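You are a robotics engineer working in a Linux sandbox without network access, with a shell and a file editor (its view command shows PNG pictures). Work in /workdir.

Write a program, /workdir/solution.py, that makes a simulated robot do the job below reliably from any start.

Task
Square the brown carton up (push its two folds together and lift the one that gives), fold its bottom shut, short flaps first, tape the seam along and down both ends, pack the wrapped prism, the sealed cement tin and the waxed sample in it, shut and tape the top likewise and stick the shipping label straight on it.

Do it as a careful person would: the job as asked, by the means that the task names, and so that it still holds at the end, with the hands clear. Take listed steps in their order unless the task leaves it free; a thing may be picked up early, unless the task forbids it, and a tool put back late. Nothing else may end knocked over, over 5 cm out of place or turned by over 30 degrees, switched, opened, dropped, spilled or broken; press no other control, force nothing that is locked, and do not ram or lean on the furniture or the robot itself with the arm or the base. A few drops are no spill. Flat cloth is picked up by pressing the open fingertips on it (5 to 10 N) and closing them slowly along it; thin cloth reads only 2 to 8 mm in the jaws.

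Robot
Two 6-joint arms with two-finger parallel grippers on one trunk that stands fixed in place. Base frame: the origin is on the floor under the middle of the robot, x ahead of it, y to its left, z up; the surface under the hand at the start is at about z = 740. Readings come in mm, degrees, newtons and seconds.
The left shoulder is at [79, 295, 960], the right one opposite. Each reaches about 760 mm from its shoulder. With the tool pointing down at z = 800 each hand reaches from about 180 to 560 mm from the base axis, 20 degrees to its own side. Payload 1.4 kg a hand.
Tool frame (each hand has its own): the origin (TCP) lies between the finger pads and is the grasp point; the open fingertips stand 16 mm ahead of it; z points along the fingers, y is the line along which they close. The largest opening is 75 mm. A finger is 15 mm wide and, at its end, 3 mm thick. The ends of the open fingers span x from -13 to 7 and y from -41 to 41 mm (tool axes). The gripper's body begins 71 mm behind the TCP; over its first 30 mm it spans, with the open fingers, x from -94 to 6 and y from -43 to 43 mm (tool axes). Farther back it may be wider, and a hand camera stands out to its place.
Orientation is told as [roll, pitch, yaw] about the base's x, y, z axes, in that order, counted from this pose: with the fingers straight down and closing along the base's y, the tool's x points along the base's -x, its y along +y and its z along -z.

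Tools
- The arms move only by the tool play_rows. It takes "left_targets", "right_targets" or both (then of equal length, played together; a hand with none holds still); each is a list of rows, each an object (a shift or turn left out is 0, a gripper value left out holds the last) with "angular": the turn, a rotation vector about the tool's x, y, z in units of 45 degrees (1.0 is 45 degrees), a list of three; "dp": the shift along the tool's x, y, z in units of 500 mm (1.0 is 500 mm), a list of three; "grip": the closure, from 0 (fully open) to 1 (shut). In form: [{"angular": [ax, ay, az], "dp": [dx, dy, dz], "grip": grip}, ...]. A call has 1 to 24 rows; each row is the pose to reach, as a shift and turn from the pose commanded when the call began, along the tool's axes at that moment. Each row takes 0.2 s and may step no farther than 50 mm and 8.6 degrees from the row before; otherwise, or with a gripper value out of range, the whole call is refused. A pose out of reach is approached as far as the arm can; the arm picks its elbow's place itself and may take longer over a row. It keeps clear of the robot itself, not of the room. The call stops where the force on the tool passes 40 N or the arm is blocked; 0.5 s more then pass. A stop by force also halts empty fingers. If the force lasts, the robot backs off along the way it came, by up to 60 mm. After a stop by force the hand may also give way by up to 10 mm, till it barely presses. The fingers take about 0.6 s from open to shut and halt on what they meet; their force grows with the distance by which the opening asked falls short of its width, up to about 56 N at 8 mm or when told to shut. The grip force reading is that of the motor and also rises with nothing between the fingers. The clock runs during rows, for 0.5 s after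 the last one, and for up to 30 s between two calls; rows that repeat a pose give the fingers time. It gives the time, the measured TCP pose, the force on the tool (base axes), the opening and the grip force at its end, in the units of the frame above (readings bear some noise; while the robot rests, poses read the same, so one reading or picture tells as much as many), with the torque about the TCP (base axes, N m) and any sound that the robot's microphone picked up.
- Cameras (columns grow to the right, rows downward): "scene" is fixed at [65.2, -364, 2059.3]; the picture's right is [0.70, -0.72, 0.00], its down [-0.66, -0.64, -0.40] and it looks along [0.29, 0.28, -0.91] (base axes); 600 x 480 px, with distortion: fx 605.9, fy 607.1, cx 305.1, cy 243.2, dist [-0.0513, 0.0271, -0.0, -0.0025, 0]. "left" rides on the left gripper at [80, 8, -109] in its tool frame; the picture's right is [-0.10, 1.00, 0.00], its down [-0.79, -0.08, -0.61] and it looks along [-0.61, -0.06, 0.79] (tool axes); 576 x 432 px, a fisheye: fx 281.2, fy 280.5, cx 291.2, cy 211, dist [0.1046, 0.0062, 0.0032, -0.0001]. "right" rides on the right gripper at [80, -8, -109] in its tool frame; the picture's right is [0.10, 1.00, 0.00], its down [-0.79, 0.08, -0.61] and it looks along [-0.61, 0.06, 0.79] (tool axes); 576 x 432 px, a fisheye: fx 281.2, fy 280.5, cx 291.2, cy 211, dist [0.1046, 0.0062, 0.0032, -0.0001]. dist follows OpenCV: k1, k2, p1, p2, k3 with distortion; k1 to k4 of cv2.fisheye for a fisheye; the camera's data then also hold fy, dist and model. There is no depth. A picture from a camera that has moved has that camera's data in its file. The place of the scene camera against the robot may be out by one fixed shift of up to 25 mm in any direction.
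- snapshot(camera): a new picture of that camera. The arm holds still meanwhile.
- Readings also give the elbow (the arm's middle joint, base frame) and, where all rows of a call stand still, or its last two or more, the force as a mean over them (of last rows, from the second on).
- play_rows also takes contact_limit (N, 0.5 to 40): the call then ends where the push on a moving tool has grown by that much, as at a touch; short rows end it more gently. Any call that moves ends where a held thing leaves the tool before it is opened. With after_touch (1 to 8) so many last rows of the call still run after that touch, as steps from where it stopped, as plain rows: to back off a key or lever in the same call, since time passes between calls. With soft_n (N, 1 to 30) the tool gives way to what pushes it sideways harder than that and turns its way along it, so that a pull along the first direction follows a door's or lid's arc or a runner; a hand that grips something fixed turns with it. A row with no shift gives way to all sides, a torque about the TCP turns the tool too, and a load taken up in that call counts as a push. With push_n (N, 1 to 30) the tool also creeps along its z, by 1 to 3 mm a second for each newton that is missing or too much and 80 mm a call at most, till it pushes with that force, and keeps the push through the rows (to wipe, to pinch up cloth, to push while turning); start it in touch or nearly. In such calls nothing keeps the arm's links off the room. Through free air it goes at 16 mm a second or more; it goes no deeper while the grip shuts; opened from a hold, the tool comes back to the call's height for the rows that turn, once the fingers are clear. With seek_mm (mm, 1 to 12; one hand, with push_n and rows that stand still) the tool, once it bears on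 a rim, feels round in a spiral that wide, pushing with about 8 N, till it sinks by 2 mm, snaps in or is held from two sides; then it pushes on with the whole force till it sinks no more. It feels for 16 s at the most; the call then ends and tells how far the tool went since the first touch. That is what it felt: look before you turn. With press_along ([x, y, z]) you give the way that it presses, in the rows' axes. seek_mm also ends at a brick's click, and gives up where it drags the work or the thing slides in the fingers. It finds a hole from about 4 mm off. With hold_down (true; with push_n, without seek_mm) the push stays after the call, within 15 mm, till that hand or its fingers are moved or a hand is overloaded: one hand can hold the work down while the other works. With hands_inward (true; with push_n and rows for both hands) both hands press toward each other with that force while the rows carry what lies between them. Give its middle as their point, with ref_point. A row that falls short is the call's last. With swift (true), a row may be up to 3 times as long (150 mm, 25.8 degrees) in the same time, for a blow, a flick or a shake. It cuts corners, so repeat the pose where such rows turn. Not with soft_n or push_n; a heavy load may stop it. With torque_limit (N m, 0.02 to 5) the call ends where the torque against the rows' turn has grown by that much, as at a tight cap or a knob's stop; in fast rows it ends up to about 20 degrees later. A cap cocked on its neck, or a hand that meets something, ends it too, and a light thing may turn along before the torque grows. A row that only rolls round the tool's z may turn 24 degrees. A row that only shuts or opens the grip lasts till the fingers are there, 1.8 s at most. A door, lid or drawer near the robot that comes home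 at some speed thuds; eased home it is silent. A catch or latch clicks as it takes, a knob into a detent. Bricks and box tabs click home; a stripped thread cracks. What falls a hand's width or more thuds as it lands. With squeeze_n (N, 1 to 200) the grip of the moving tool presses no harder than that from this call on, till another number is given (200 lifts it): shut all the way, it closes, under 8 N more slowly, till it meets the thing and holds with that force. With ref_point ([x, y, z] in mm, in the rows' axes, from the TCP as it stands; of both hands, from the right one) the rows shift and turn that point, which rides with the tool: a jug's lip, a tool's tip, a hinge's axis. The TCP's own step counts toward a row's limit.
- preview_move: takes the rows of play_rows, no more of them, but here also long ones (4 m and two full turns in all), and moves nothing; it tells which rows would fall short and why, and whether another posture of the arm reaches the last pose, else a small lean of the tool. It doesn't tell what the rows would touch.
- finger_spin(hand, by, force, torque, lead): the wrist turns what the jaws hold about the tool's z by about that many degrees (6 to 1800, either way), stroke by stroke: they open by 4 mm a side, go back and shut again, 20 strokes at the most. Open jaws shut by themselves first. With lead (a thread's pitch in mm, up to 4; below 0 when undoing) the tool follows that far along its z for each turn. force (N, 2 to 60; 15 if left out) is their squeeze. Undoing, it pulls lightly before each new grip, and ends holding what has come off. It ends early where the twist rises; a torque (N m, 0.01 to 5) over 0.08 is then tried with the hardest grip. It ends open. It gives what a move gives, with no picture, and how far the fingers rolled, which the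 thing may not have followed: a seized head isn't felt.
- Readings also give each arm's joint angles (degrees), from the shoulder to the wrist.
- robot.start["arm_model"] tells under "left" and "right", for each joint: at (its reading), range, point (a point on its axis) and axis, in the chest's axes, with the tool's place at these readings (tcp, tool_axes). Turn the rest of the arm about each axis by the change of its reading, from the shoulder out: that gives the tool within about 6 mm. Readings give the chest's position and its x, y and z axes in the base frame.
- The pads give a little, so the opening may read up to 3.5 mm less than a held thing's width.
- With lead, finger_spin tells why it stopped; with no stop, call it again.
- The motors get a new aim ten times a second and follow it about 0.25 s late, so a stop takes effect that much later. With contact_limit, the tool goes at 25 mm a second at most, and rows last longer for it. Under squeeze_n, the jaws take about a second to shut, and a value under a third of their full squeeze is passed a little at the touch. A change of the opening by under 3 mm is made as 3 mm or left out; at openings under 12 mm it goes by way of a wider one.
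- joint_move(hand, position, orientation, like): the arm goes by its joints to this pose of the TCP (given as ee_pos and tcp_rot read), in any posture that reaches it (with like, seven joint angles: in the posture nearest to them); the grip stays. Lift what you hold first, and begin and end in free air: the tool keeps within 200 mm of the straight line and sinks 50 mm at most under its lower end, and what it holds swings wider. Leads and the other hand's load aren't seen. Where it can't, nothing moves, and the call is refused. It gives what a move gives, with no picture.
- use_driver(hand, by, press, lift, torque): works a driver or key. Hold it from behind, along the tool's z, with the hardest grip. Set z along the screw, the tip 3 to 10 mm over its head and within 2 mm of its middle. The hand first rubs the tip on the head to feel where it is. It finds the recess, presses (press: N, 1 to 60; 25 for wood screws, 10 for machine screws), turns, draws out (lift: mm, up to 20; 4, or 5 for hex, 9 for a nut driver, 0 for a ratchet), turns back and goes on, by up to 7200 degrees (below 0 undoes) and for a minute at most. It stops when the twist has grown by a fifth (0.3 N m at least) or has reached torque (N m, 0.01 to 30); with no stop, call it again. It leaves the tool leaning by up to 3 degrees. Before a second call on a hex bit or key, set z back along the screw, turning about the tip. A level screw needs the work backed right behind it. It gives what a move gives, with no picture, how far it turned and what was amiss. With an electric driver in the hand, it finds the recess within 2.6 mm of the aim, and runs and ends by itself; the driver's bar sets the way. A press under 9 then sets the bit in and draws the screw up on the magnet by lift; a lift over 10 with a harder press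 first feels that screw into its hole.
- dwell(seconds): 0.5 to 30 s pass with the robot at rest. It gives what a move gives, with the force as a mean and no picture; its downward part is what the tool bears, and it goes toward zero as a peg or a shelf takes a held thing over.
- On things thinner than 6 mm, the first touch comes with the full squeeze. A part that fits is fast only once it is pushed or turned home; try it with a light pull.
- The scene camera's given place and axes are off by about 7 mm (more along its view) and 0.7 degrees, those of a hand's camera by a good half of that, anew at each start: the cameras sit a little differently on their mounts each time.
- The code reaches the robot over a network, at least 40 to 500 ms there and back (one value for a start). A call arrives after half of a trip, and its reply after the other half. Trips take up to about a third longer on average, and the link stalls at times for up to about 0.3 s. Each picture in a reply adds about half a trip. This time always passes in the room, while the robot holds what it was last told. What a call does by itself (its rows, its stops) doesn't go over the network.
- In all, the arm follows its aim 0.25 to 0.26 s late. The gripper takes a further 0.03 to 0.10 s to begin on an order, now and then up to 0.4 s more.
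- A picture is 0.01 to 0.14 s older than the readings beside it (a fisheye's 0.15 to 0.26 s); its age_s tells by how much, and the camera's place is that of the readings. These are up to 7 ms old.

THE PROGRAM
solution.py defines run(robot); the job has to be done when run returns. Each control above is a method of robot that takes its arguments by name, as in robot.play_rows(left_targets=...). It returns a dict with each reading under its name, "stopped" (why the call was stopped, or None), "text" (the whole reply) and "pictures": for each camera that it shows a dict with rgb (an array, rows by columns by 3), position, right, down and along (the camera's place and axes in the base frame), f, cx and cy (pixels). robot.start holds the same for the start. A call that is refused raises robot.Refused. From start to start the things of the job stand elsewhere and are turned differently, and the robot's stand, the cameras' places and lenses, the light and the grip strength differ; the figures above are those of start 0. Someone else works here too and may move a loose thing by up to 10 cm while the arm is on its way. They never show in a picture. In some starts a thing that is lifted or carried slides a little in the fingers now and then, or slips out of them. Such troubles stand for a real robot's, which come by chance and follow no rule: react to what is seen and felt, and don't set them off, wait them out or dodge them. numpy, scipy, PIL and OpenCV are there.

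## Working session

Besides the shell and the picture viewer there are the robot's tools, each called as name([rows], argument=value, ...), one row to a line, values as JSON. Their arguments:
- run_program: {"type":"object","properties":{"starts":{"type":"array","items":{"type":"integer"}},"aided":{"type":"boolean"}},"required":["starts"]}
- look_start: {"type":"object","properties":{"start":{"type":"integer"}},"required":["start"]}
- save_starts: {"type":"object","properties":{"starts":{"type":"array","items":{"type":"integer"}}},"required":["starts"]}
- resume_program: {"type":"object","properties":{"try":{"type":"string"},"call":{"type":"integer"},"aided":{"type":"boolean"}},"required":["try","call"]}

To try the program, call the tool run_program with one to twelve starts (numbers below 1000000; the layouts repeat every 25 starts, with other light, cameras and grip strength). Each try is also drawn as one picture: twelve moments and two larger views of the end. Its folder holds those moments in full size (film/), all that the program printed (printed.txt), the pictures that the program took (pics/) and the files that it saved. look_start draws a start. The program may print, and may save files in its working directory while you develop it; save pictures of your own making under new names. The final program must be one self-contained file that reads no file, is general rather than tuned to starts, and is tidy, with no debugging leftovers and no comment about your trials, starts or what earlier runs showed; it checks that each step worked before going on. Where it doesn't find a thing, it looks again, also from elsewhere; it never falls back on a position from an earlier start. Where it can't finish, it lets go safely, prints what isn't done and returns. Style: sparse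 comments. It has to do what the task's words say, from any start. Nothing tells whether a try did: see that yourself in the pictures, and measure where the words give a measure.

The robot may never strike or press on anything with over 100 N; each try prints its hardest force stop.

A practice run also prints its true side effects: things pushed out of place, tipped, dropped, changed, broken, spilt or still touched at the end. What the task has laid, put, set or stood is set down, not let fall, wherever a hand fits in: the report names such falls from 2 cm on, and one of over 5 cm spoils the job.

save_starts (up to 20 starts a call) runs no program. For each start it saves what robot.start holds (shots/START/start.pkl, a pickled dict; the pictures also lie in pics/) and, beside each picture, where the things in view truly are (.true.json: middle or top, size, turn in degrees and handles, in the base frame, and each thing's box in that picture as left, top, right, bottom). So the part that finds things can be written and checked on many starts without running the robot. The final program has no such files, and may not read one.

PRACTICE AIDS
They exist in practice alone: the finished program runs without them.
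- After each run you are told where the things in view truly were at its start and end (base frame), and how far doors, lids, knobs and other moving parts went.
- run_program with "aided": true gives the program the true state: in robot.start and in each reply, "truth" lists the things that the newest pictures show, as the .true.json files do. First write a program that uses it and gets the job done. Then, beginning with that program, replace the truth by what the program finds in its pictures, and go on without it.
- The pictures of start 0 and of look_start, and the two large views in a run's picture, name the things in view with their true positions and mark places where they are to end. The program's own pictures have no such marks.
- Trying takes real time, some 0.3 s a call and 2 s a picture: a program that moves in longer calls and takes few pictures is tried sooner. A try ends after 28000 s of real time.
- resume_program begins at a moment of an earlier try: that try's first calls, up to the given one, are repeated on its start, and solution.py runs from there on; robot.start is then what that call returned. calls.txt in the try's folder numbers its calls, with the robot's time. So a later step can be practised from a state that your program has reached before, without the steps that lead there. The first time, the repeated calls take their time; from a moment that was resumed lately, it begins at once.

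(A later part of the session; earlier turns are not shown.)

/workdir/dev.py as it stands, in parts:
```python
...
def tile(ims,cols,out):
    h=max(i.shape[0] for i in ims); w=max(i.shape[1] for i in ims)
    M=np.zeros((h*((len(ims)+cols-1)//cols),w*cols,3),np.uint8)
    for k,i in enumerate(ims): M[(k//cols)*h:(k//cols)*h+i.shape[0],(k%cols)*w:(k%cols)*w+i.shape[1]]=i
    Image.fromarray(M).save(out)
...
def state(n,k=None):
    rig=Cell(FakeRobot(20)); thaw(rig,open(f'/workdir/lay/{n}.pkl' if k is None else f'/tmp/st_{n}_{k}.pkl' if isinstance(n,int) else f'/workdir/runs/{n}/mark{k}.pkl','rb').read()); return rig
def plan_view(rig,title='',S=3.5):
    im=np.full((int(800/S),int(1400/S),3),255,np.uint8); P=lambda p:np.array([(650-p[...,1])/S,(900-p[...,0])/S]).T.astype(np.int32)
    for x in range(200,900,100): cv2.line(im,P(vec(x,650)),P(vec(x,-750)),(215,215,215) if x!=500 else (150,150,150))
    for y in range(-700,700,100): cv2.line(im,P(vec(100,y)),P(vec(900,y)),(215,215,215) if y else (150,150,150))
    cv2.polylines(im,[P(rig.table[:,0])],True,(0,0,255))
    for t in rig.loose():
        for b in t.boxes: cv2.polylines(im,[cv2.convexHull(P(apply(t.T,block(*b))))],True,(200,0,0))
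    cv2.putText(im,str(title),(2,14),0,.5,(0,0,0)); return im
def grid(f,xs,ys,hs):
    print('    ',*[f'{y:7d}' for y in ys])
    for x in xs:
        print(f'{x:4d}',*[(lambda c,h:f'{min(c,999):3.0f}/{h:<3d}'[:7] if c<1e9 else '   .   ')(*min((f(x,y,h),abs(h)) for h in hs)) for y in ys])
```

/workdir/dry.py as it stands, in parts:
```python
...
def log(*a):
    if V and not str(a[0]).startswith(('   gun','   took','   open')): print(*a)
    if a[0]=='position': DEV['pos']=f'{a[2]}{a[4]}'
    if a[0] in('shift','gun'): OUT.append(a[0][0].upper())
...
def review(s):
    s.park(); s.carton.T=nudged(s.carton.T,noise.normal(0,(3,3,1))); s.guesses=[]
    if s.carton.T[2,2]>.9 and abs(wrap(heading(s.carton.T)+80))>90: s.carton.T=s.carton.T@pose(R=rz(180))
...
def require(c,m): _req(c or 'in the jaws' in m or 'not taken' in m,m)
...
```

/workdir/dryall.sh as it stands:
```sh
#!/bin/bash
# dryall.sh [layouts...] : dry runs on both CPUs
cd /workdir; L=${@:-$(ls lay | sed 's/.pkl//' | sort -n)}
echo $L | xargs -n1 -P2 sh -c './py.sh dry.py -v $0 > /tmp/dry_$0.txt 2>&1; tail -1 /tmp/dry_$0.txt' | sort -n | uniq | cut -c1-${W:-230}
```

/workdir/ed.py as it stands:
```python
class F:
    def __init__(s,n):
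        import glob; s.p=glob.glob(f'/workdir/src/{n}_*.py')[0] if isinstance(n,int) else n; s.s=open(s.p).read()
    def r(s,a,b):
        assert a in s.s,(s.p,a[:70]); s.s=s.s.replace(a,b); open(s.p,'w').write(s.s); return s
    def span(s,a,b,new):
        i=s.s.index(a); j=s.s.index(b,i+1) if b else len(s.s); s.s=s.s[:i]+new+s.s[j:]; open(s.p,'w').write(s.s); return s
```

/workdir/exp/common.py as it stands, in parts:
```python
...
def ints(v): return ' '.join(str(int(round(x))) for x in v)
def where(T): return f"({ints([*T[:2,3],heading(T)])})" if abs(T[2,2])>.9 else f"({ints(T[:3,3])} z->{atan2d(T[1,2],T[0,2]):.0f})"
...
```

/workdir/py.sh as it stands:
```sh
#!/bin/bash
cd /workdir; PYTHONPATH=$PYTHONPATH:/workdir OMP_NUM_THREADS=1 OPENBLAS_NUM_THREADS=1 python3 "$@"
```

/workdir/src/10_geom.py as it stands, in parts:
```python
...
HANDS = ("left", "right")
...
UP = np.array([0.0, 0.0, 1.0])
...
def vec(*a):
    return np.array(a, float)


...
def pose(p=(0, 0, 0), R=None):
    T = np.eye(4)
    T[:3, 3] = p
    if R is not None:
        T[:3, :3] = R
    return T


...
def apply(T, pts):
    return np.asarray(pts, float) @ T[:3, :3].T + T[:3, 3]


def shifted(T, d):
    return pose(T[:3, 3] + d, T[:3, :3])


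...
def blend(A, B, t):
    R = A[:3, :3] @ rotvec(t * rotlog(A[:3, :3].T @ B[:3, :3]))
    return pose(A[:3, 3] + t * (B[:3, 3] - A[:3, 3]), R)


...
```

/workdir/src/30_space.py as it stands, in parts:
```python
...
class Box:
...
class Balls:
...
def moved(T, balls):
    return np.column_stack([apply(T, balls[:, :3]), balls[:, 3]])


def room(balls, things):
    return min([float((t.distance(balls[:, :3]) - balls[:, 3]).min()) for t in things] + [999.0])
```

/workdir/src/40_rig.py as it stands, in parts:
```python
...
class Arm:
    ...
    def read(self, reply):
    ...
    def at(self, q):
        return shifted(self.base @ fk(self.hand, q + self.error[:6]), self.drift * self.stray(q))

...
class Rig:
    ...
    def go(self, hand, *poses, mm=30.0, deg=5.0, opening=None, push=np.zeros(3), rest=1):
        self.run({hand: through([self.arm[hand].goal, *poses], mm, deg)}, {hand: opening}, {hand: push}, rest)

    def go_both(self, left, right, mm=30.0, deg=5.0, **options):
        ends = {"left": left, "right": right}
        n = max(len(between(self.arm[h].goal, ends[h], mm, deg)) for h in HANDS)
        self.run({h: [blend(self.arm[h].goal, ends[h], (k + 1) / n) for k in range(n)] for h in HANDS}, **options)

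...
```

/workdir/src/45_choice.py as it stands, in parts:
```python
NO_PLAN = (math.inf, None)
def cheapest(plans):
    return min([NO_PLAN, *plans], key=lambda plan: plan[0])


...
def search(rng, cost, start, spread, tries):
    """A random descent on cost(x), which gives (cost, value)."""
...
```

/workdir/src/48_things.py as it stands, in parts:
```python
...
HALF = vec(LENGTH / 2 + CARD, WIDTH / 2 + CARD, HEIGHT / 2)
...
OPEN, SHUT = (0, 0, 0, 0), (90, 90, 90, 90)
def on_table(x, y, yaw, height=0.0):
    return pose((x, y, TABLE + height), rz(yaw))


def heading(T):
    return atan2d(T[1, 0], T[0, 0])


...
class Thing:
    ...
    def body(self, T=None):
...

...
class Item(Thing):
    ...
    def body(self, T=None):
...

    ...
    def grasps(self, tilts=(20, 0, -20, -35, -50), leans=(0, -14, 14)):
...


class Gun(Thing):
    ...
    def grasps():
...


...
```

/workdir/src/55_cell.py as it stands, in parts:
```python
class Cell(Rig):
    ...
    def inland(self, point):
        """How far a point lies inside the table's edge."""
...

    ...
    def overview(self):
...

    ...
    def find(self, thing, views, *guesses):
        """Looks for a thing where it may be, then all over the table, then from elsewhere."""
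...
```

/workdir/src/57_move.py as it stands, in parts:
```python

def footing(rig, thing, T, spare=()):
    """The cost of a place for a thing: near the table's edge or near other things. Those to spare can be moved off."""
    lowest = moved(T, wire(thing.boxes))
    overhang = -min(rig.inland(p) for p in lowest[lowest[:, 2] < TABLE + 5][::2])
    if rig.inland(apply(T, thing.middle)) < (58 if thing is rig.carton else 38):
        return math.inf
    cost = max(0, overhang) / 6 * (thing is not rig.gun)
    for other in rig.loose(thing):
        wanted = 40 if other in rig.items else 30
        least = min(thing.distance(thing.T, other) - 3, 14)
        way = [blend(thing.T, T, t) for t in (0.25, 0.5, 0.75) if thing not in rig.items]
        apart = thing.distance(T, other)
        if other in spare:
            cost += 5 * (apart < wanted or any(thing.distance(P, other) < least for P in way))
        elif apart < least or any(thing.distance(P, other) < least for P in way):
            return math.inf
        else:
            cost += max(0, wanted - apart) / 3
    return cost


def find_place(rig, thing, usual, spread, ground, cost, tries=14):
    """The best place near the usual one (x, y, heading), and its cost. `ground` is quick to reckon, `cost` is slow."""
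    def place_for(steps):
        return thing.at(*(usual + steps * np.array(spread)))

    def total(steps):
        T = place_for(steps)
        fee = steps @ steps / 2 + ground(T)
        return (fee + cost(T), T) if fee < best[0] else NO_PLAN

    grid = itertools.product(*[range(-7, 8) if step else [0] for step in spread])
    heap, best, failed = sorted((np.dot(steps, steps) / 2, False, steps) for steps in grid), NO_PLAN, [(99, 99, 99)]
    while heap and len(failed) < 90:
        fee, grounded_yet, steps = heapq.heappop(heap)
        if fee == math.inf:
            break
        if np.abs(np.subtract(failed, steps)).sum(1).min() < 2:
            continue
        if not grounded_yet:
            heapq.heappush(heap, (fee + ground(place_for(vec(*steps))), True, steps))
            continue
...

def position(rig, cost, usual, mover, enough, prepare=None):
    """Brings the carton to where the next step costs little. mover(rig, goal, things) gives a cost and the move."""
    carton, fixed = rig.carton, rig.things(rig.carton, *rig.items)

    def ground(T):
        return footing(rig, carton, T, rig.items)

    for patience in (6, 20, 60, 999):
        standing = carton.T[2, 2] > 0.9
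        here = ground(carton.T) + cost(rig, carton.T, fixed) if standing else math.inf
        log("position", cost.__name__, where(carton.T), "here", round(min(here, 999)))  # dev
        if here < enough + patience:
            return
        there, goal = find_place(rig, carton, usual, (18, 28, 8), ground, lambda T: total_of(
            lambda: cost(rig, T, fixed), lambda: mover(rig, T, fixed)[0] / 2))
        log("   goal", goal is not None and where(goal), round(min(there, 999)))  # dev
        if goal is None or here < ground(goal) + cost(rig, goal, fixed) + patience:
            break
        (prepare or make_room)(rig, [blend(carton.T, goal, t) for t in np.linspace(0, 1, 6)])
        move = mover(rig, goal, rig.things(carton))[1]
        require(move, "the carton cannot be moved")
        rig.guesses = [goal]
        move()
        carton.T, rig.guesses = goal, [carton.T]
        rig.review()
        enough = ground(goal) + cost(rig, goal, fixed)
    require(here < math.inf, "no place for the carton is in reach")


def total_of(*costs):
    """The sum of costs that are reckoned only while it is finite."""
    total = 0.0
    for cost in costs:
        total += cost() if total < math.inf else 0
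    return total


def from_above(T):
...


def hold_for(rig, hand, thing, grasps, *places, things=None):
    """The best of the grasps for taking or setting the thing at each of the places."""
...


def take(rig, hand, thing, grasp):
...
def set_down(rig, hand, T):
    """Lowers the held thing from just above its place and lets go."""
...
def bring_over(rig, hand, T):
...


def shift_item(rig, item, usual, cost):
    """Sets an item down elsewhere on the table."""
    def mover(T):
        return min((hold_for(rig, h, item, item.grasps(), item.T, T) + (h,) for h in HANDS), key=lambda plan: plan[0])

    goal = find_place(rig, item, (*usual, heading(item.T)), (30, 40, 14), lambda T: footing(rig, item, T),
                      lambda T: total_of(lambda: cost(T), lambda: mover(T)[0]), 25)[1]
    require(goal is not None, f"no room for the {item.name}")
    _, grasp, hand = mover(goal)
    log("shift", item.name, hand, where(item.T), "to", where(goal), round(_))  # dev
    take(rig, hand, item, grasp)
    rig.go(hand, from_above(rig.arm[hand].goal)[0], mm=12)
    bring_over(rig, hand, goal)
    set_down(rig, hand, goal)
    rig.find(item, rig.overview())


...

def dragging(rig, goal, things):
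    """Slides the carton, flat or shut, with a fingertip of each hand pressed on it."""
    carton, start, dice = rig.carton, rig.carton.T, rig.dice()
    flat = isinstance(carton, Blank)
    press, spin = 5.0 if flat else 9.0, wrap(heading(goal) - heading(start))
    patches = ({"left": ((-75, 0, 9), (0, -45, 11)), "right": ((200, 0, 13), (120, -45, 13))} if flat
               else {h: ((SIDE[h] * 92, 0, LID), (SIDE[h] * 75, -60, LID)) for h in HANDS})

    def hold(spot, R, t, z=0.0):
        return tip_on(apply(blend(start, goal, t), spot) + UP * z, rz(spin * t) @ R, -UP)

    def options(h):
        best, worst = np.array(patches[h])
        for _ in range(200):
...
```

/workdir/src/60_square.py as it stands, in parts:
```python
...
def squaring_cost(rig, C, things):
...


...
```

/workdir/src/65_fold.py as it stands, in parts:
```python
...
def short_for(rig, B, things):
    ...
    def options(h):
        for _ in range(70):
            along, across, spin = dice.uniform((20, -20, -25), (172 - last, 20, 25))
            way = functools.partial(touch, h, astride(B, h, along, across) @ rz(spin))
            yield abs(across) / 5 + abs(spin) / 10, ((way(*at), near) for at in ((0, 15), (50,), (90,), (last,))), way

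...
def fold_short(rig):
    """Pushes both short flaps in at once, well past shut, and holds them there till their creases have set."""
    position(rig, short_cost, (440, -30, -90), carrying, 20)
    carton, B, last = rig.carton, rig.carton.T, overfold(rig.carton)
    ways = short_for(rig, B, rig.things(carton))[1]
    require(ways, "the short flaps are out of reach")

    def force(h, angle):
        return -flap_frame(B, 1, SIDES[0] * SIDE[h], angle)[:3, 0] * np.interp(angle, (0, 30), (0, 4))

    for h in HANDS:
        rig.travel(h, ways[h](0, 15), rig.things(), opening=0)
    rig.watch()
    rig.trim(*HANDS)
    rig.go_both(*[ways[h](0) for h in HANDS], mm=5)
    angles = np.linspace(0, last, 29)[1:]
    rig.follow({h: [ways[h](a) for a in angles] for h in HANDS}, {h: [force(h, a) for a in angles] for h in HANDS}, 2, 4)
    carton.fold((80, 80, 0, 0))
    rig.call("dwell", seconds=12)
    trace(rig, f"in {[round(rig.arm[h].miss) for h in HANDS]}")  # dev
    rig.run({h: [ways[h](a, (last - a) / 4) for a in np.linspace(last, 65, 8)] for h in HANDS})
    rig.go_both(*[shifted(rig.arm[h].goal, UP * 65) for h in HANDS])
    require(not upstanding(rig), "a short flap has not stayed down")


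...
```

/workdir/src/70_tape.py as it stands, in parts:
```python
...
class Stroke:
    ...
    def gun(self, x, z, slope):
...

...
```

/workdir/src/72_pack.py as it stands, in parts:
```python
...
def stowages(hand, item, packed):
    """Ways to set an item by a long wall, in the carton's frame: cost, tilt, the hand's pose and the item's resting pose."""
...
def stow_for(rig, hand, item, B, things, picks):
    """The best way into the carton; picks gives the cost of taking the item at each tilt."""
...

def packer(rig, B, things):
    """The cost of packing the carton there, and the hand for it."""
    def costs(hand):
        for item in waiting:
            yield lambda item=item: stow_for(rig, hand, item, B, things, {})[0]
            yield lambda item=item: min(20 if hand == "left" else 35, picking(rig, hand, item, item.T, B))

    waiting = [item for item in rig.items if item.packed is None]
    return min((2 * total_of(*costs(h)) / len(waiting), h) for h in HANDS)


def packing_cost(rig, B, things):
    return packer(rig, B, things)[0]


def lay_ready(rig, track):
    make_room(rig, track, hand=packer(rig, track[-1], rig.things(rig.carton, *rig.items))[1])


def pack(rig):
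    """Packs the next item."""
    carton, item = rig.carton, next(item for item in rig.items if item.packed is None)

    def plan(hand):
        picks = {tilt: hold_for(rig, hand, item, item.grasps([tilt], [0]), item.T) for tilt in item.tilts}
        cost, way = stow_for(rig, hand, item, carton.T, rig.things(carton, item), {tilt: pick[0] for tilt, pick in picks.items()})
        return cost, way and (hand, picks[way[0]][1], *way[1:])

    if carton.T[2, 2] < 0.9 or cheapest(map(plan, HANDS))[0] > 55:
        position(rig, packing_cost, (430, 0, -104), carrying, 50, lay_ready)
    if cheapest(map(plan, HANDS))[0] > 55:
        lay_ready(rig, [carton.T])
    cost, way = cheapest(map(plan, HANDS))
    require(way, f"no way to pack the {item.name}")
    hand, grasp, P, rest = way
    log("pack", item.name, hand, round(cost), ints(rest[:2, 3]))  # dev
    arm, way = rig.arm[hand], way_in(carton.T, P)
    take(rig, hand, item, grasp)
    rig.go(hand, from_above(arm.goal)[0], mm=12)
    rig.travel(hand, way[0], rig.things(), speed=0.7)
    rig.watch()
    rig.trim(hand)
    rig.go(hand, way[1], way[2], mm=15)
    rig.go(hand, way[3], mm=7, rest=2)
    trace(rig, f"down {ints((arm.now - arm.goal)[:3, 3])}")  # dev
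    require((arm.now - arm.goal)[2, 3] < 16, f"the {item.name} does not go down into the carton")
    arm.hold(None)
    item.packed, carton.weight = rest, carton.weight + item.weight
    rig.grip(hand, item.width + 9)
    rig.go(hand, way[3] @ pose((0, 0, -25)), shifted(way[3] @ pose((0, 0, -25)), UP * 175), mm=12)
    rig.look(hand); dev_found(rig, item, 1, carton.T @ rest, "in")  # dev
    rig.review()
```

View /workdir/v/a.png

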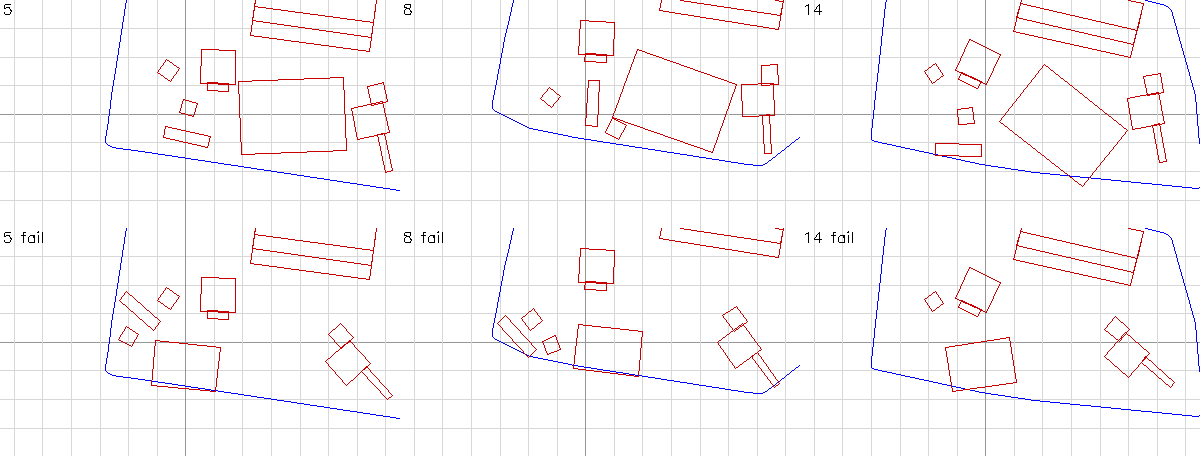

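```bash
cd /workdir && cat > /tmp/e.py <<'E'
from ed import F
F(57).span('def position(','def total_of','''def position(rig, cost, usual, mover, enough):
    """Brings the carton to where the next step costs little. mover(rig, goal, things) gives a cost and the move."""
    carton, fixed, spread = rig.carton, rig.things(rig.carton, *rig.items), (18, 28, 8)

    def ground(T):
        return footing(rig, carton, T, rig.items)

    def moving(T):
        return mover(rig, T, fixed)[0] / 2

    for patience in (6, 15, 30, 60, 999):
        standing = carton.T[2, 2] > 0.9
        here = ground(carton.T) + cost(rig, carton.T, fixed) if standing else math.inf
        log("position", cost.__name__, where(carton.T), "here", round(min(here, 999)))  # dev
        if here < enough + patience:
            return
        there, goal = find_place(rig, carton, usual, spread, ground, lambda T: total_of(lambda: cost(rig, T, fixed), lambda: min(moving(T), 25)))
        log("   goal", goal is not None and where(goal), round(min(there, 999)))  # dev
        if goal is None or here < ground(goal) + cost(rig, goal, fixed) + patience:
            break
        enough = ground(goal) + cost(rig, goal, fixed)
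        if moving(goal) > 25:
            goal = find_place(rig, carton, (*goal[:2, 3], heading(goal)), spread, ground, moving, 40, 400)[1]
            log("   via", goal is not None and where(goal))  # dev
            require(goal is not None, "the carton is out of reach")
        make_room(rig, [blend(carton.T, goal, t) for t in np.linspace(0, 1, 6)])
        move = mover(rig, goal, rig.things(carton))[1]
        require(move, "the carton cannot be moved")
        rig.guesses = [goal]
        move()
        carton.T, rig.guesses = goal, [carton.T]
        rig.review()
    require(here < math.inf, "no place for the carton is in reach")


''').r('tries=14):','tries=14, most=90):').r('len(failed) < 90','len(failed) < most').span('def shift_item','def dragging','''def item_mover(rig, item, T, things):
    return min((hold_for(rig, h, item, item.grasps(), item.T, T, things=things) + (h,) for h in HANDS), key=lambda plan: plan[0])


def item_place(rig, item, cost, spare=()):
    """The best place on the table that an item can be brought to, if need be once those to spare have been moved."""
    things = rig.things(item, *spare)
    return find_place(rig, item, (430, 280, heading(item.T)), (26, 32, 16), lambda T: footing(rig, item, T, spare),
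                      lambda T: total_of(lambda: cost(T), lambda: item_mover(rig, item, T, things)[0]), 40, 250)


def shift_item(rig, item, goal):
    require(goal is not None, f"no room for the {item.name}")
    _, grasp, hand = item_mover(rig, item, goal, rig.things(item))
    require(grasp is not None, f"the {item.name} is out of reach")
    log("shift", item.name, hand, where(item.T), "to", where(goal), round(_))  # dev
    take(rig, hand, item, grasp)
    rig.go(hand, from_above(rig.arm[hand].goal)[0], mm=12)
    bring_over(rig, hand, goal)
    set_down(rig, hand, goal)
    rig.find(item, rig.overview())


def make_room(rig, track, *zones, but=None):
    """Moves the items out of the carton's track and out of the zones, at best to where they are handy for the packing."""
    bodies = [body for T in track for body in rig.carton.body(T)]
    bay = Box(on_table(*PACKING_PLACE), -HALF * 1.1, HALF * 1.1)

    def cost(item, T):
        balls = moved(T, item.balls)
        if room(balls, bodies + list(zones)) < 32:
            return math.inf
        picking = hold_for(rig, "left", item, item.grasps(item.tilts, [0]), T, things=rig.things(rig.carton, item) + bodies[-1:])[0]
        return max(0, 130 - room(balls, bodies)) / 8 + max(0, 60 - room(balls, [bay])) / 5 + min(40, picking)

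    def misplaced(item):
        apart = [room(moved(item.T, item.balls), [body]) for body in bodies]
        return apart[-1] < min(25, apart[0] - 3) or min(apart) < min(14, apart[0] - 3) or room(moved(item.T, item.balls), zones) < 0

    waiting = [item for item in rig.items if item.loose and item is not but and misplaced(item)]
    while waiting:
        item = min(waiting, key=lambda item: min(hold_for(rig, h, item, item.grasps(), item.T)[0] for h in HANDS) - 12 * bool(item.period))
        shift_item(rig, item, item_place(rig, item, functools.partial(cost, item))[1])
        waiting.remove(item)


''').r('''

def footing(''','''

PACKING_PLACE = (430, 0, -104)


def footing(''').r('''{"left": ((-75, 0, 9), (0, -45, 11)), "right": ((200, 0, 13), (120, -45, 13))}''','''{"left": ((-85, 0, 9), (0, -105, 10)), "right": ((200, 0, 13), (120, -105, 13))}''')
F(72).span('def packer(','''    hand, grasp, P, rest = way''','''def packing_cost(rig, B, things):
    def costs(hand):
        for item in waiting:
            around = things + rig.carton.body(B)
            yield lambda: stow_for(rig, hand, item, B, things, {})[0]
            yield lambda: min(8 if hand == "left" else 30, hold_for(rig, hand, item, item.grasps(item.tilts, [0]), item.T, things=around)[0])

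    waiting = [item for item in rig.items if item.packed is None]
    return min(2 * total_of(costs(h)) / len(waiting) for h in HANDS)


def pack_for(rig, item, T, spare=()):
    """The best way for an item from the pose T into the carton, if need be once those to spare have been moved."""
    def plan(hand):
        picks = {tilt: hold_for(rig, hand, item, item.grasps([tilt], [0]), T, things=rig.things(item, *spare)) for tilt in item.tilts}
        cost, way = stow_for(rig, hand, item, rig.carton.T, rig.things(rig.carton, item), {tilt: pick[0] for tilt, pick in picks.items()})
        return cost, way and (hand, picks[way[0]][1], *way[1:])

    return cheapest(map(plan, HANDS))


def lay_ready(rig, item):
    """Where an item cannot be taken in a way that fits into the carton, lays it where it can."""
    here, others = pack_for(rig, item, item.T)[0], [other for other in rig.items if other is not item]
    if here > 35:
        there, goal = item_place(rig, item, lambda T: pack_for(rig, item, T, others)[0], others)
        log("   ready", item.name, round(min(here, 999)), goal is not None and where(goal), round(min(there, 999)))  # dev
        if there + 10 < here:
            make_room(rig, [rig.carton.T], Balls(moved(goal, item.balls + (0, 0, 0, 30))), but=item)
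            if there + 10 < pack_for(rig, item, item.T)[0]:
                shift_item(rig, item, goal)


def pack(rig):
    """Packs the next item."""
    carton, item = rig.carton, next(item for item in rig.items if item.packed is None)
    if carton.T[2, 2] < 0.9 or pack_for(rig, item, item.T)[0] > 35:
        position(rig, packing_cost, PACKING_PLACE, carrying, 70)
    lay_ready(rig, item)
    cost, way = pack_for(rig, item, item.T)
    require(way, f"no way to pack the {item.name}")
''').r('''yield lambda: stow''','yield lambda item=item: stow').r('yield lambda: min(8','yield lambda item=item: min(8').r('total_of(costs(h))','total_of(*costs(h))').r('''            around = things + rig.carton.body(B)
''','').r('''    waiting = [item for item in rig.items if item.packed is None]
    return min(2''','''    waiting, around = [item for item in rig.items if item.packed is None], things + rig.carton.body(B)
    return min(2''')
F(65).r('((0, 15), (50,), (90,), (last,))), way','((0, 15), (50,), (90,), (last,), (65, 70))), way').r('''    rig.go_both(*[shifted(rig.arm[h].goal, UP * 65) for h in HANDS])''','''    rig.go_both(*[ways[h](65, 70) for h in HANDS])''')
F('dry.py').r("'   open'","'   open','   follow'")
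E
./py.sh /tmp/e.py; ./dryall.sh 5 8 14 11 24 13; for n in 5 8 11; do grep -E "^(shift|   via|   ready|pack)" /tmp/dry_$n.txt | cut -c1-100; echo; done
```

```text
5 S S (423 -96 -82)10 (402 -28 -95)6 (430 -184 -30)38 G (416 1 -96)14 S (427 -6 -95)2 (477 -201 -65)10 (465 -205 -51)15 52s 841s
8 S S (459 -96 -98)12 (474 -65 -82)14 (471 -100 -28)32 G FAIL 7 no way to pack the wrapped prism ['pack'] 31s 430s
11 S FAIL 2 no room for the waxed sample ['square', 'position', 'make_room', 'shift_item'] 5s 23s
13 S (459 -40 -98)1 (420 -9 -82)2 (442 -128 -30)23 G (411 20 -96)4 (400 -7 -91)2 (515 -111 -81)18 (515 -116 -81)8 45s 809s
14 S S (441 -124 -92)5 (438 -9 -82)3 (442 -128 -30)23 G (411 20 -96)8 S (422 13 -82)5 (490 -198 -66)10 (492 -196 -65)5 43s 829s
24 S (374 -76 -74)4 FAIL 3 the carton is out of reach ['fold_short', 'position'] 40s 88s
shift wrapped prism left (420 -4 77) to (456 216 141) 3
shift waxed sample left (522 -10 73) to (586 216 52) 4
pack wrapped prism left 6 20 48
   ready sealed cement tin 39 (438 216 51) 32
pack sealed cement tin left 39 66 -15
   ready waxed sample 999 (430 216 20) 36
shift waxed sample left (586 216 52) to (430 216 20) 3
pack waxed sample right 29 -63 -19

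shift wrapped prism left (539 -24 177) to (534 248 -140) 4
shift sealed cement tin left (448 -105 -118) to (612 194 -134) 4
   ready wrapped prism 999 False 999

shift sealed cement tin left (538 -50 150) to (560 270 155) 4
```

```bash
cd /workdir && grep -A3 "position packing" /tmp/dry_8.txt | head; cat /tmp/dry_11.txt | head -3;  grep -A3 "position short" /tmp/dry_24.txt | head -3
cat > /tmp/v.py <<'E'
exec(open('/workdir/dev.py').read())
ims=[plan_view(state(n),n) for n in (8,11,24)]+[plan_view(state(n,'f'),f'{n} fail') for n in (8,11,24)]
tile(ims,3,'v/a.png')
rig=state(8,'f')
for h,ys,hs in(('left',range(-60,200,30),range(-130,-80,8)),('right',range(-330,0,40),range(-110,-50,8))):
    print(h); grid(lambda x,y,a:stow_for(rig,h,rig.items[0],rig.carton.at(x,y,a),[],{})[0],range(420,540,20),ys,hs)
E
./py.sh /tmp/v.py
```

```text
position packing_cost (475 -110 854 z->152) here 999
   goal (466 -76 -96) 75
   stand right 0 53 -77 112 [-0.5  0.  -0.9] 4
position packing_cost (465 -75 -96) here 67
   ready wrapped prism 999 False 999
8 S S (459 -96 -98)12 (474 -65 -82)14 (471 -100 -28)32 G FAIL 7 no way to pack the wrapped prism ['pack'] 31s 430s
position squaring_cost (575 -288 -115) here 999
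   goal (458 -134 -92) 36
shift sealed cement tin left (538 -50 150) to (560 270 155) 4
position short_cost (371 -73 818 z->-163) here 999
   goal (404 -114 -98) 37
   via False
left
         -60     -30       0      30      60      90     120     150     180
 420   2/114   1/130   0/130   0/130   0/130   0/122   0/122   0/114   0/114
 440   4/114   2/114   0/130   0/130   0/122   0/122   0/122   0/114   0/114
 460  12/114   4/114   0/130   0/130   0/122   0/122   0/122   0/114   0/114
 480  30/106   9/106   3/106   0/130   0/122   0/122   0/114   0/114   0/106
 500    .     24/106   8/106   2/130   0/130   0/122   0/114   0/114   0/106
 520    .     58/98   25/98    8/130   1/130   0/130   0/122   0/114   0/106
right
        -330    -290    -250    -210    -170    -130     -90     -50     -10
 420   0/102   0/94    0/86    0/78    0/78    0/70    0/62    0/62    0/54 
 440   0/102   0/94    0/86    0/78    0/78    0/70    0/62    0/62    0/54 
 460   0/102   0/94    0/86    0/78    0/78    0/70    0/62    0/62    0/62 
 480   0/102   0/94    0/86    0/78    0/78    0/70    0/70    0/62    0/70 
 500   0/94    0/94    0/86    0/86    0/78    0/70    0/70    0/78    1/78 
 520   0/94    0/94    0/86    0/86    0/78    0/78    0/78    1/78    6/78 
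```

View /workdir/v/a.png

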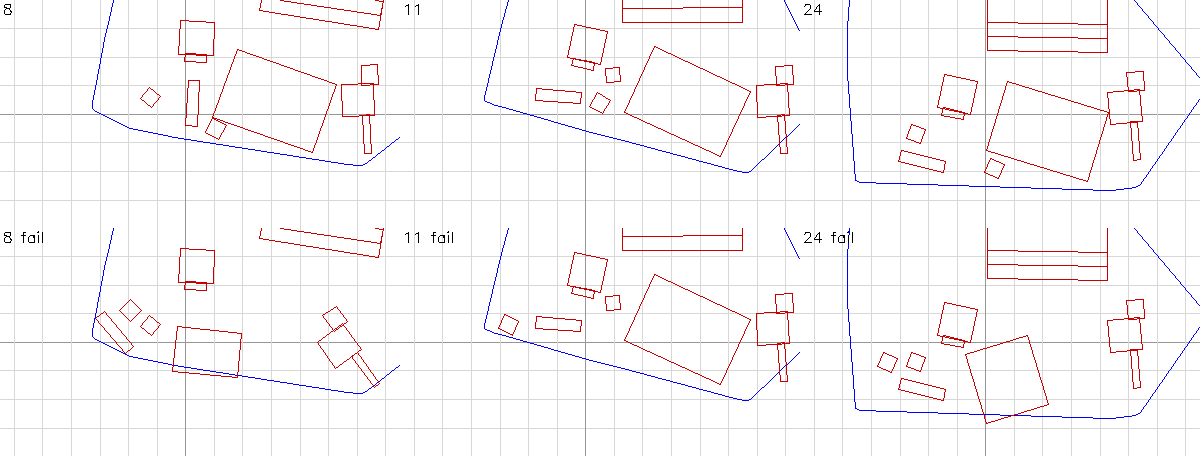

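```bash
cd /workdir && cat > /tmp/e.py <<'E'
from ed import F
F(57).span('''    return find_place(rig, item, (430, 280''','def shift_item','''    return cheapest(find_place(rig, item, (*usual, heading(item.T)), (26, 32, 16), lambda T: footing(rig, item, T, spare),
                               lambda T: total_of(lambda: cost(T), lambda: item_mover(rig, item, T, things)[0]), 25, 150)
                    for usual in ((430, 280), (470, -60), (420, -450)))


''')
F(72).span('def packing_cost(','def pack_for','''def packing_cost(rig, B, things):
    """That takes in picking the items up, where they lie or from beside the carton."""
    def picking(hand, item, T):
        return hold_for(rig, hand, item, item.grasps(item.tilts, [0]), T, things=around)[0]

    def fetching(hand, item):
        cost = picking(hand, item, item.T)
        for y in (0, -45, 45) if cost > 8 else ():
            T = item.at(*apply(B, (-180, y, 0))[:2], heading(B) + 90)
            cost = min(cost, 6 + total_of(lambda: footing(rig, item, T, [rig.carton, *rig.items], 0), lambda: picking(hand, item, T),
                                          lambda: item_mover(rig, item, T, around)[0] / 2))
        return cost

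    waiting, around = [item for item in rig.items if item.packed is None], things + rig.carton.body(B)
    return min(total_of(lambda: sum(stow_for(rig, h, item, B, things, {})[0] for item in waiting),
                        lambda: fetching(h, waiting[0]), lambda: sum(min(30, fetching(h, item)) for item in waiting[1:])) for h in HANDS)


''').r('position(rig, packing_cost, PACKING_PLACE, carrying, 70)','position(rig, packing_cost, packing_place(rig), carrying, 40)')
F(57).r('''PACKING_PLACE = (430, 0, -104)


''','''def packing_place(rig):
    """The usual place for packing: before the left hand, unless the table's edge is too far from it."""
    return (430, 0, -104) if rig.inland((470, 30)) > 58 else (440, -240, -90)


''').r('on_table(*PACKING_PLACE)','on_table(*packing_place(rig))').r('def footing(rig, thing, T, spare=()):','def footing(rig, thing, T, spare=(), fee=5):').r('cost += 5 * (apart','cost += fee * (apart').r(
'''        picking = hold_for(rig, "left", item, item.grasps(item.tilts, [0]), T, things=rig.things(rig.carton, item) + bodies[-1:])[0]
        return max(0, 130 - room(balls, bodies)) / 8 + max(0, 60 - room(balls, [bay])) / 5 + min(40, picking)''',
'''        picking = hold_for(rig, "left", item, item.grasps(item.tilts, [0]), T, things=rig.things(rig.carton, item) + bodies[-1:])[0]
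        return max(0, 130 - room(balls, bodies)) / 8 + max(0, 60 - room(balls, [bay])) / 5 + min(12, picking) + max(0, 100 - T[1, 3]) / 10''')
E
./py.sh /tmp/e.py; ./dryall.sh 5 8 11; for n in 5 8 11; do grep -E "^(shift|   via|   ready|pack)" /tmp/dry_$n.txt | cut -c1-100; echo; done
cat > /tmp/v.py <<'E'
exec(open('/workdir/dev.py').read())
for n in (3,21,0,24):
    rig=state(n); fixed=rig.things(rig.carton,*rig.items)
    print(n,'feeder',where(rig.feeder.T)); grid(lambda x,y,a:squaring_cost(rig,rig.carton.at(x,y,a),fixed),range(380,480,30),range(-220,0,30),range(-106,-65,8))
E
./py.sh /tmp/v.py
```

```text
5 S S (423 -96 -82)10 (402 -28 -95)6 (430 -184 -30)38 G (411 -8 -90)36 S (447 -9 -105)2 (477 -198 -66)11 (462 -206 -52)15 66s 868s
8 S S S (459 -96 -98)17 (474 -65 -82)14 (471 -100 -28)32 G FAIL 7 no place for the carton is in reach ['pack', 'position'] 37s 423s
11 S S S S (459 -132 -92)26 (495 -50 -92)15 (470 -128 -28)36 FAIL 5 the carton is out of reach ['tape', 'position'] 59s 309s
shift wrapped prism left (420 -4 77) to (456 216 45) 4
shift waxed sample left (522 -10 73) to (560 184 73) 4
pack wrapped prism left 9 20 48
pack sealed cement tin left 25 66 -15
   ready waxed sample 53 (430 216 105) 34
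shift waxed sample left (560 184 73) to (430 216 105) 2
pack waxed sample right 28 -63 -19

shift wrapped prism left (539 -24 177) to (526 216 -151) 4
shift sealed cement tin left (448 -105 -118) to (496 68 -129) 4
shift sealed cement tin left (496 68 -129) to (630 184 -134) 4

shift sealed cement tin left (538 -50 150) to (560 270 155) 4
shift waxed sample right (637 -95 3) to (496 36 3) 5
shift waxed sample left (496 36 3) to (630 238 -18) 4
shift wrapped prism left (563 95 86) to (534 184 150) 17
   via False

3 feeder (459 256 -72)
        -220    -190    -160    -130    -100     -70     -40     -10
 380   3/106   0/106   0/106   0/106   0/106   0/106   0/98   19/66 
 410    .     13/106  13/106   7/106   0/106   0/106   0/106    .   
 440    .       .    108/106  26/106   7/98    0/98    3/98     .   
 470    .       .       .       .     21/98     .       .       .   
21 feeder (539 83 -87)
        -220    -190    -160    -130    -100     -70     -40     -10
 380   9/106   0/106    .     70/74    2/74    6/74    7/74   10/74 
 410  43/106  16/106    .       .       .       .       .       .   
 440    .       .       .       .       .       .       .       .   
 470    .       .       .       .       .       .       .       .   
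0 feeder (517 155 -80)
        -220    -190    -160    -130    -100     -70     -40     -10
 380   2/98    0/106   0/106   0/98   45/82    5/74    7/74    8/74 
 410  36/106   9/106   2/106   0/106 106/74     .       .       .   
 440    .     55/98    7/90   17/98     .       .       .       .   
 470    .       .     20/98   50/98     .       .       .       .   
24 feeder (544 104 -102)
        -220    -190    -160    -130    -100     -70     -40     -10
 380  62/106   7/106   3/106  83/82   36/74    2/74    7/74   11/74 
 410    .     42/106  14/106    .     74/74     .       .       .   
 440    .       .    114/106    .       .       .       .       .   
 470    .       .       .       .       .       .       .       .   
```

```bash
cd /workdir && cat > /tmp/e.py <<'E'
from ed import F
F(57).span('def find_place','def position(','''def find_place(thing, usuals, spread, ground, cost, most=120):
    """The best place near the usual ones (x, y, heading), and its cost. `ground` is quick to reckon, `cost` is slow."""
    def total(steps):
        T = thing.at(*(steps * spread))
        fee = ((steps - centres) ** 2).sum(1).min() / 2 + ground(T)
        return (fee + cost(T), T) if fee < best[0] else NO_PLAN

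    centres, best, tried, since = np.divide(usuals, spread), NO_PLAN, [vec(999, 999, 999)], 0
    heap = sorted((np.dot(steps, steps) / 2, False, tuple(centre + steps)) for centre in centres for steps in itertools.product(range(-7, 8), repeat=3))
    while heap and heap[0][0] < best[0] and len(tried) < most and since < 6 + best[0]:
        fee, grounded_yet, steps = heapq.heappop(heap)
        if np.abs(np.subtract(tried, steps)).sum(1).min() < 1.5:
            continue
        if not grounded_yet:
            heapq.heappush(heap, (fee + ground(thing.at(*np.multiply(steps, spread))), True, steps))
            continue
        tried.append(vec(*steps))
        found = total(tried[-1])
        if found[0] < best[0]:
            best, start = found, tried[-1]
        since += best is not NO_PLAN
    for step in [size * way for size in (0.7, -0.7, 0.35, -0.35) for way in np.eye(3)] if best is not NO_PLAN else []:
        found = total(start + step)
        if found[0] < best[0]:
            best, start = found, start + step
    return best


''').r('find_place(rig, carton, usual, spread,','find_place(carton, usuals, spread,').r('def position(rig, cost, usual,','def position(rig, cost, usuals,').r(
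'find_place(rig, carton, (*goal[:2, 3], heading(goal)), spread, ground, moving, 40, 400)','find_place(carton, [(*goal[:2, 3], heading(goal))], spread, ground, moving, 400)').span(
'''    return cheapest(find_place(rig, item''','def shift_item','''    usuals = [(*spot, heading(item.T)) for spot in ((430, 280), (470, -60), (420, -450))]
    return find_place(item, usuals, (26, 32, 16 if item.period else 0.1), lambda T: footing(rig, item, T, spare),
                      lambda T: total_of(lambda: cost(T), lambda: item_mover(rig, item, T, things)[0]), 600)


''').span('def packing_place','def footing','''PACKING_PLACES = [(440, 10, -108), (440, -240, -90)]


''').r('on_table(*packing_place(rig))','on_table(*PACKING_PLACES[0])').r('''    if rig.inland(apply(T, thing.middle)) < (58 if thing is rig.carton else 38):
        return math.inf
    cost = max(0, overhang) / 6 * (thing is not rig.gun)''','''    brink = max(0, (62 if thing is rig.carton else 42) - rig.inland(apply(T, thing.middle)))
    if brink > 12 and T is not thing.T:
        return math.inf
    cost = 2 * brink + max(0, overhang) / 6 * (thing is not rig.gun)''').r('(26, 32, 16 if item.period else 0.1)','(26, 32, 16)')
F(60).r('(440, -70, -90)','[(430, -90, -92)]').r('(460, -80, -25)','[(460, -80, -25)]')
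F(65).r('(440, -30, -90)','[(440, -30, -90)]')
F(70).r('return (450, -100, -30) if carton.lower == OPEN else (495, -170, -65)','return [(450, -100, -30) if carton.lower == OPEN else (480, -170, -60)]').r('find_place(rig, gun, (*gun.T[:2, 3], heading(gun.T) + 30), (25','find_place(gun, [(*gun.T[:2, 3], heading(gun.T) + 30)], (25')
F(74).r('(480, -90, -60)','[(480, -90, -60)]')
F(72).r('packing_place(rig)','PACKING_PLACES').r('''        for y in (0, -45, 45) if cost > 8 else ():
            T = item.at(*apply(B, (-180, y, 0))[:2], heading(B) + 90)
            cost = min(cost, 6 + total_of(lambda: footing(rig, item, T, [rig.carton, *rig.items], 0), lambda: picking(hand, item, T),
                                          lambda: item_mover(rig, item, T, around)[0] / 2))''','''        for y, turn in itertools.product((0, -40, 40, -80), (90, 60) if item.period else (0,)):
            T = item.at(*apply(B, (-190, y, 0))[:2], heading(B) + turn)
            if cost > 12:
                cost = min(cost, 6 + total_of(lambda: footing(rig, item, T, [rig.carton, *rig.items], 0), lambda: picking(hand, item, T),
                                              lambda: item_mover(rig, item, T, around)[0] / 2))''')
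E
./py.sh /tmp/e.py; ./dryall.sh 5 8 11 3 21 0 24; for n in 8 11; do grep -E "^(shift|   via|   ready|pack)" /tmp/dry_$n.txt | cut -c1-100; echo; done
```

```text
0 (371 -125 -84)13 (402 -74 -87)7 (442 -128 -28)20 G (403 -211 -98)14 S (414 -218 -97)8 (468 -145 -87)21 (468 -140 -88)10 65s 784s
3 S (365 -60 -84)18 (408 -18 -82)2 (442 -119 -28)20 G (390 -17 -95)18 (403 31 -93)2 (541 -96 -74)19 (543 -94 -73)10 68s 804s
5 S S (413 -116 -94)8 S (438 -10 -90)2 (418 -137 -28)30 G S (439 -183 -90)41 (416 -191 -99)3 (475 -195 -57)9 (462 -211 -50)14 99s 916s
8 S S S (480 -106 -94)14 (468 -56 -95)14 (466 -100 -28)32 G FAIL 7 no place for the carton is in reach ['pack', 'position'] 53s 432s
11 S S S S (467 -134 -94)19 (474 -112 -82)20 (484 -91 -28)38 G FAIL 7 no place for the carton is in reach ['pack', 'position'] 52s 448s
21 S S (359 -134 -92)26 (402 -112 -84)4 (430 -128 -28)21 G S (450 -211 -98)48 (367 -45 -93)2 (492 -170 -53)9 (494 -168 -52)7 115s 856s
24 S (371 -78 -76)4 FAIL 3 the carton is out of reach ['fold_short', 'position'] 47s 88s
shift wrapped prism left (539 -24 177) to (525 248 -145) 4
shift sealed cement tin left (448 -105 -118) to (470 79 -128) 4
shift sealed cement tin right (470 79 -128) to (420 -450 -128) 4

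shift sealed cement tin left (538 -50 150) to (560 259 160) 4
shift waxed sample right (637 -95 3) to (496 36 -3) 5
shift waxed sample right (496 36 -3) to (411 -472 -3) 4
shift wrapped prism left (563 95 86) to (534 174 151) 17
```

```bash
cd /workdir && cat > /tmp/v.py <<'E'
exec(open('/workdir/dev.py').read())
for k in (7,8,9):
    rig=state(3,k); item=rig.items[k-7]; packed=tuple(o for o in rig.items if o.packed is not None)
    print(item.name,[ints(o.packed[:2,3]) for o in packed],[f'{c:.0f}|{t}|{ints(r[:2,3])}|{P[0,0]:.0f}' for c,t,P,r in stowages('left',item,packed)])
    print([[round(min(999,stow_for(rig,'left',item,rig.carton.at(x,y,a),[],{})[0])) for a in (-140,-125,-110,-95,-80)] for x,y in((410,0),(450,0),(490,30))])
E
./py.sh /tmp/v.py
```

```text
wrapped prism [] ['3|-8|-14 48|1', '4|-8|20 48|-1', '2|-8|-22 -48|1', '2|-8|13 -48|-1', '3|0|-6 48|1', '3|0|6 48|-1', '3|0|-6 -48|1', '3|0|6 -48|-1', '2|8|6 48|1', '2|8|-5 48|-1', '2|8|10 -48|1', '2|8|1 -48|-1', '16|15|21 48|1', '0|15|-11 48|-1', '0|15|16 -48|1', '0|15|-22 -48|-1']
[[0, 2, 2, 5, 10], [0, 1, 2, 18, 999], [0, 2, 2, 9, 999]]
sealed cement tin ['20 48'] ['10|-40|-61 -16|1', '5|-40|66 -15|-1', '0|-20|-43 -24|1', '0|-20|45 -22|-1', '11|0|-8 -24|1', '10|0|12 -22|-1', '6|10|23 -24|1', '7|10|-20 -25|-1', '4|20|48 -18|1', '7|20|-54 -24|-1']
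[[999, 999, 999, 10, 5], [999, 999, 999, 999, 16], [999, 999, 999, 999, 999]]
waxed sample ['20 48', '66 -15'] ['13|-40|-63 -19|1', '348|-40|27 -23|-1', '1|-20|-39 -21|1', '31|-20|-3 -11|-1', '0|0|-3 -22|1', '1|0|0 -24|-1', '1|10|4 -27|1', '0|10|-8 -23|-1', '42|20|12 -19|1', '5|20|-28 -35|-1']
[[999, 145, 53, 53, 34], [999, 999, 64, 999, 999], [999, 999, 999, 56, 999]]
```

```bash
cd /workdir && cat > /tmp/e.py <<'E'
from ed import F
F(72).r('''    for tilt, side, end in itertools.product(item.tilts, sides, (1, -1)):
        def cost(v):
            x, y, lean, yaw = v
''','''    for tilt, lean, side, end in itertools.product(item.tilts, (20,) if item.period else (-9, -4, 3), sides, (1, -1)):
        def cost(v):
            x, y, yaw = v
''').r(' + (lean / 8) ** 2 + max(0, 55 - abs(x)) / 3',' + max(0, 55 - abs(x)) / 2').r(
'''search(dice, cost, (x, 41, 20, 0), (6, 0, 0, 2), 20) if item.period else search(dice, cost, (x, 18, 8, 0), (8, 4, 4, 6), 120))
    return [(cost - cheapest(found)[0], *way) for cost, *way in found]''','''search(dice, cost, (x, 41, 0), (6, 0, 2), 20) if item.period else search(dice, cost, (x, 18 + lean, 0), (8, 4, 6), 80))
    return found''')
F(48).r('(-40, -20, 0, 10, 20)','(-40, -28, -14, 0, 10, 20)')
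E
./py.sh /tmp/e.py; cat > /tmp/v.py <<'E'
exec(open('/workdir/dev.py').read())
H=range(-170,10,15)
print(*[f'{a:4d}' for a in H])
for k in (7,8,9):
    rig=state(3,k); item=rig.items[k-7]; packed=tuple(o for o in rig.items if o.packed is not None)
    print(item.name,ints([c for c,t,P,r in stowages('left',item,packed)]))
    for x,y in((410,0),(450,0),(490,30),(480,-60)): print(*[f"{min(999,stow_for(rig,'left',item,rig.carton.at(x,y,a),[],{})[0]):4.0f}".replace('999','  .') for a in H])
E
./py.sh /tmp/v.py
```

```text
-170 -155 -140 -125 -110  -95  -80  -65  -50  -35  -20   -5
wrapped prism 13 13 13 13 14 14 14 14 13 13 13 13 11 15 12 12
  15   13   13   11   11   14   19   52    .    .    .   21
  52   17   13   11   11   27    .    .    .    .    .    .
   .    .   13   16   11   20    .    .    .    .    .    .
   .   32    .    .   23    .    .    .    .    .    .    .
sealed cement tin 24 22 16 35 19 18 21 21 15 15 18 17 29 30 46 27 26 28 40 41 37 34 37 37 34 47 30 30 33 32 23 22 16 15 20 20
  16   16   15   17   16   16   16   17   17   18   18   18
  16   17   23   29   21   28   20   18   18   18   18   18
  17   20   25   34   36   36   36   24   20   19   19   19
  48    .    .    .    .    .    .    .    .    .    .    .
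waxed sample 28 64 18 45 18 44 27 43 19 134 12 44 25 49 24 47 17 59 36 24 17 18 17 17 25 31 17 23 11 17 41 27 40 18 32 18
  18   18   18   25   17   43   43   43   43   43   43   44
  18   19   26   33   28   43   43   43   43   44   44   44
  20   22   30   38   59   31   45   44   44   44   44   44
   .    .    .    .   77   52   45   45   44   44   44   45
```

```bash
cd /workdir && cat > /tmp/e.py <<'E'
from ed import F
F(72).r('''    sides = [-np.sign(packed[0].packed[1, 3])] if packed else (1, -1)
    for tilt, lean, side, end in itertools.product(item.tilts, (20,) if item.period else (-9, -4, 3), sides, (1, -1)):''','''    side, leans = (1, [20]) if item.period else (-1, [-9, -4, 3])
    for tilt, lean, end in itertools.product(item.tilts, leans, (1, -1)):''').r('max(0, 12 - tight) ** 2 / 4 + max(0, 55','max(0, 9 - tight) ** 2 / 4 + max(0, 55').r('set an item by a long wall,','set the prism by the far wall or a round item by the near one,').r(" in the carton's frame: cost, tilt, the hand's pose and the item's resting pose.",": cost, tilt, the hand's pose, the item's pose.").r('one,:','one:')
E
./py.sh /tmp/e.py; cat > /tmp/v.py <<'E'
exec(open('/workdir/dev.py').read())
for n in (8,11):
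    rig=state(n,7); item=rig.items[0]; things=rig.things(rig.carton,*rig.items); print(n,where(item.T))
    for h,ys in (('left',range(30,330,40)),('right',range(-200,40,40))):
        grid(lambda x,y,a:footing(rig,item,item.at(x,y,a),[rig.carton,*rig.items],0)+hold_for(rig,h,item,item.grasps(item.tilts,[0]),item.at(x,y,a),things=things)[0]+item_mover(rig,item,item.at(x,y,a),things)[0],range(430,570,25),ys,range(0,180,15))
E
./py.sh /tmp/v.py
```

```text
8 (525 248 -145)
          30      70     110     150     190     230     270     310
 430    .       .       .       .       .       .       .       .   
 455  21/120    .       .       .       .       .       .       .   
 480  15/120   7/120   9/135  18/135    .       .       .       .   
 505    .     15/120   7/135   6/135   9/150  30/150    .       .   
 530    .       .     24/135  10/135   7/150   8/150  22/150    .   
 555    .       .       .       .     23/135  15/150  15/150    .   
        -200    -160    -120     -80     -40       0
 430   7/90    9/90   23/105    .       .       .   
 455   7/120   7/90    5/105   5/105   6/105  12/105
 480   7/135   6/165   6/135   6/120   8/135   9/150
 505  11/135   7/120   7/105   7/135  11/135  11/150
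 530  33/120  10/120   8/135  10/135  16/150  29/150
 555    .     20/135  10/135  23/135  33/150    .   
11 (534 174 151)
          30      70     110     150     190     230     270     310
 430    .       .       .       .       .       .       .       .   
 455    .       .       .       .       .       .       .       .   
 480    .       .       .       .       .       .       .       .   
 505  14/90    6/90   26/75     .       .       .       .       .   
 530  16/90    7/90    7/90    5/90   23/90     .       .       .   
 555  43/90   20/90   16/90   12/90    7/105   7/105  23/105    .   
        -200    -160    -120     -80     -40       0
 430  10/90   31/90     .       .       .       .   
 455   7/105   6/90    6/90   22/90     .       .   
 480   6/135   6/165   6/90    5/105   8/105  20/105
 505  11/135   6/120   7/105   6/135  10/105  14/150
 530  33/150   9/120   8/135  10/135  14/90   28/150
 555    .     19/135  10/135  22/135  33/150    .   
```

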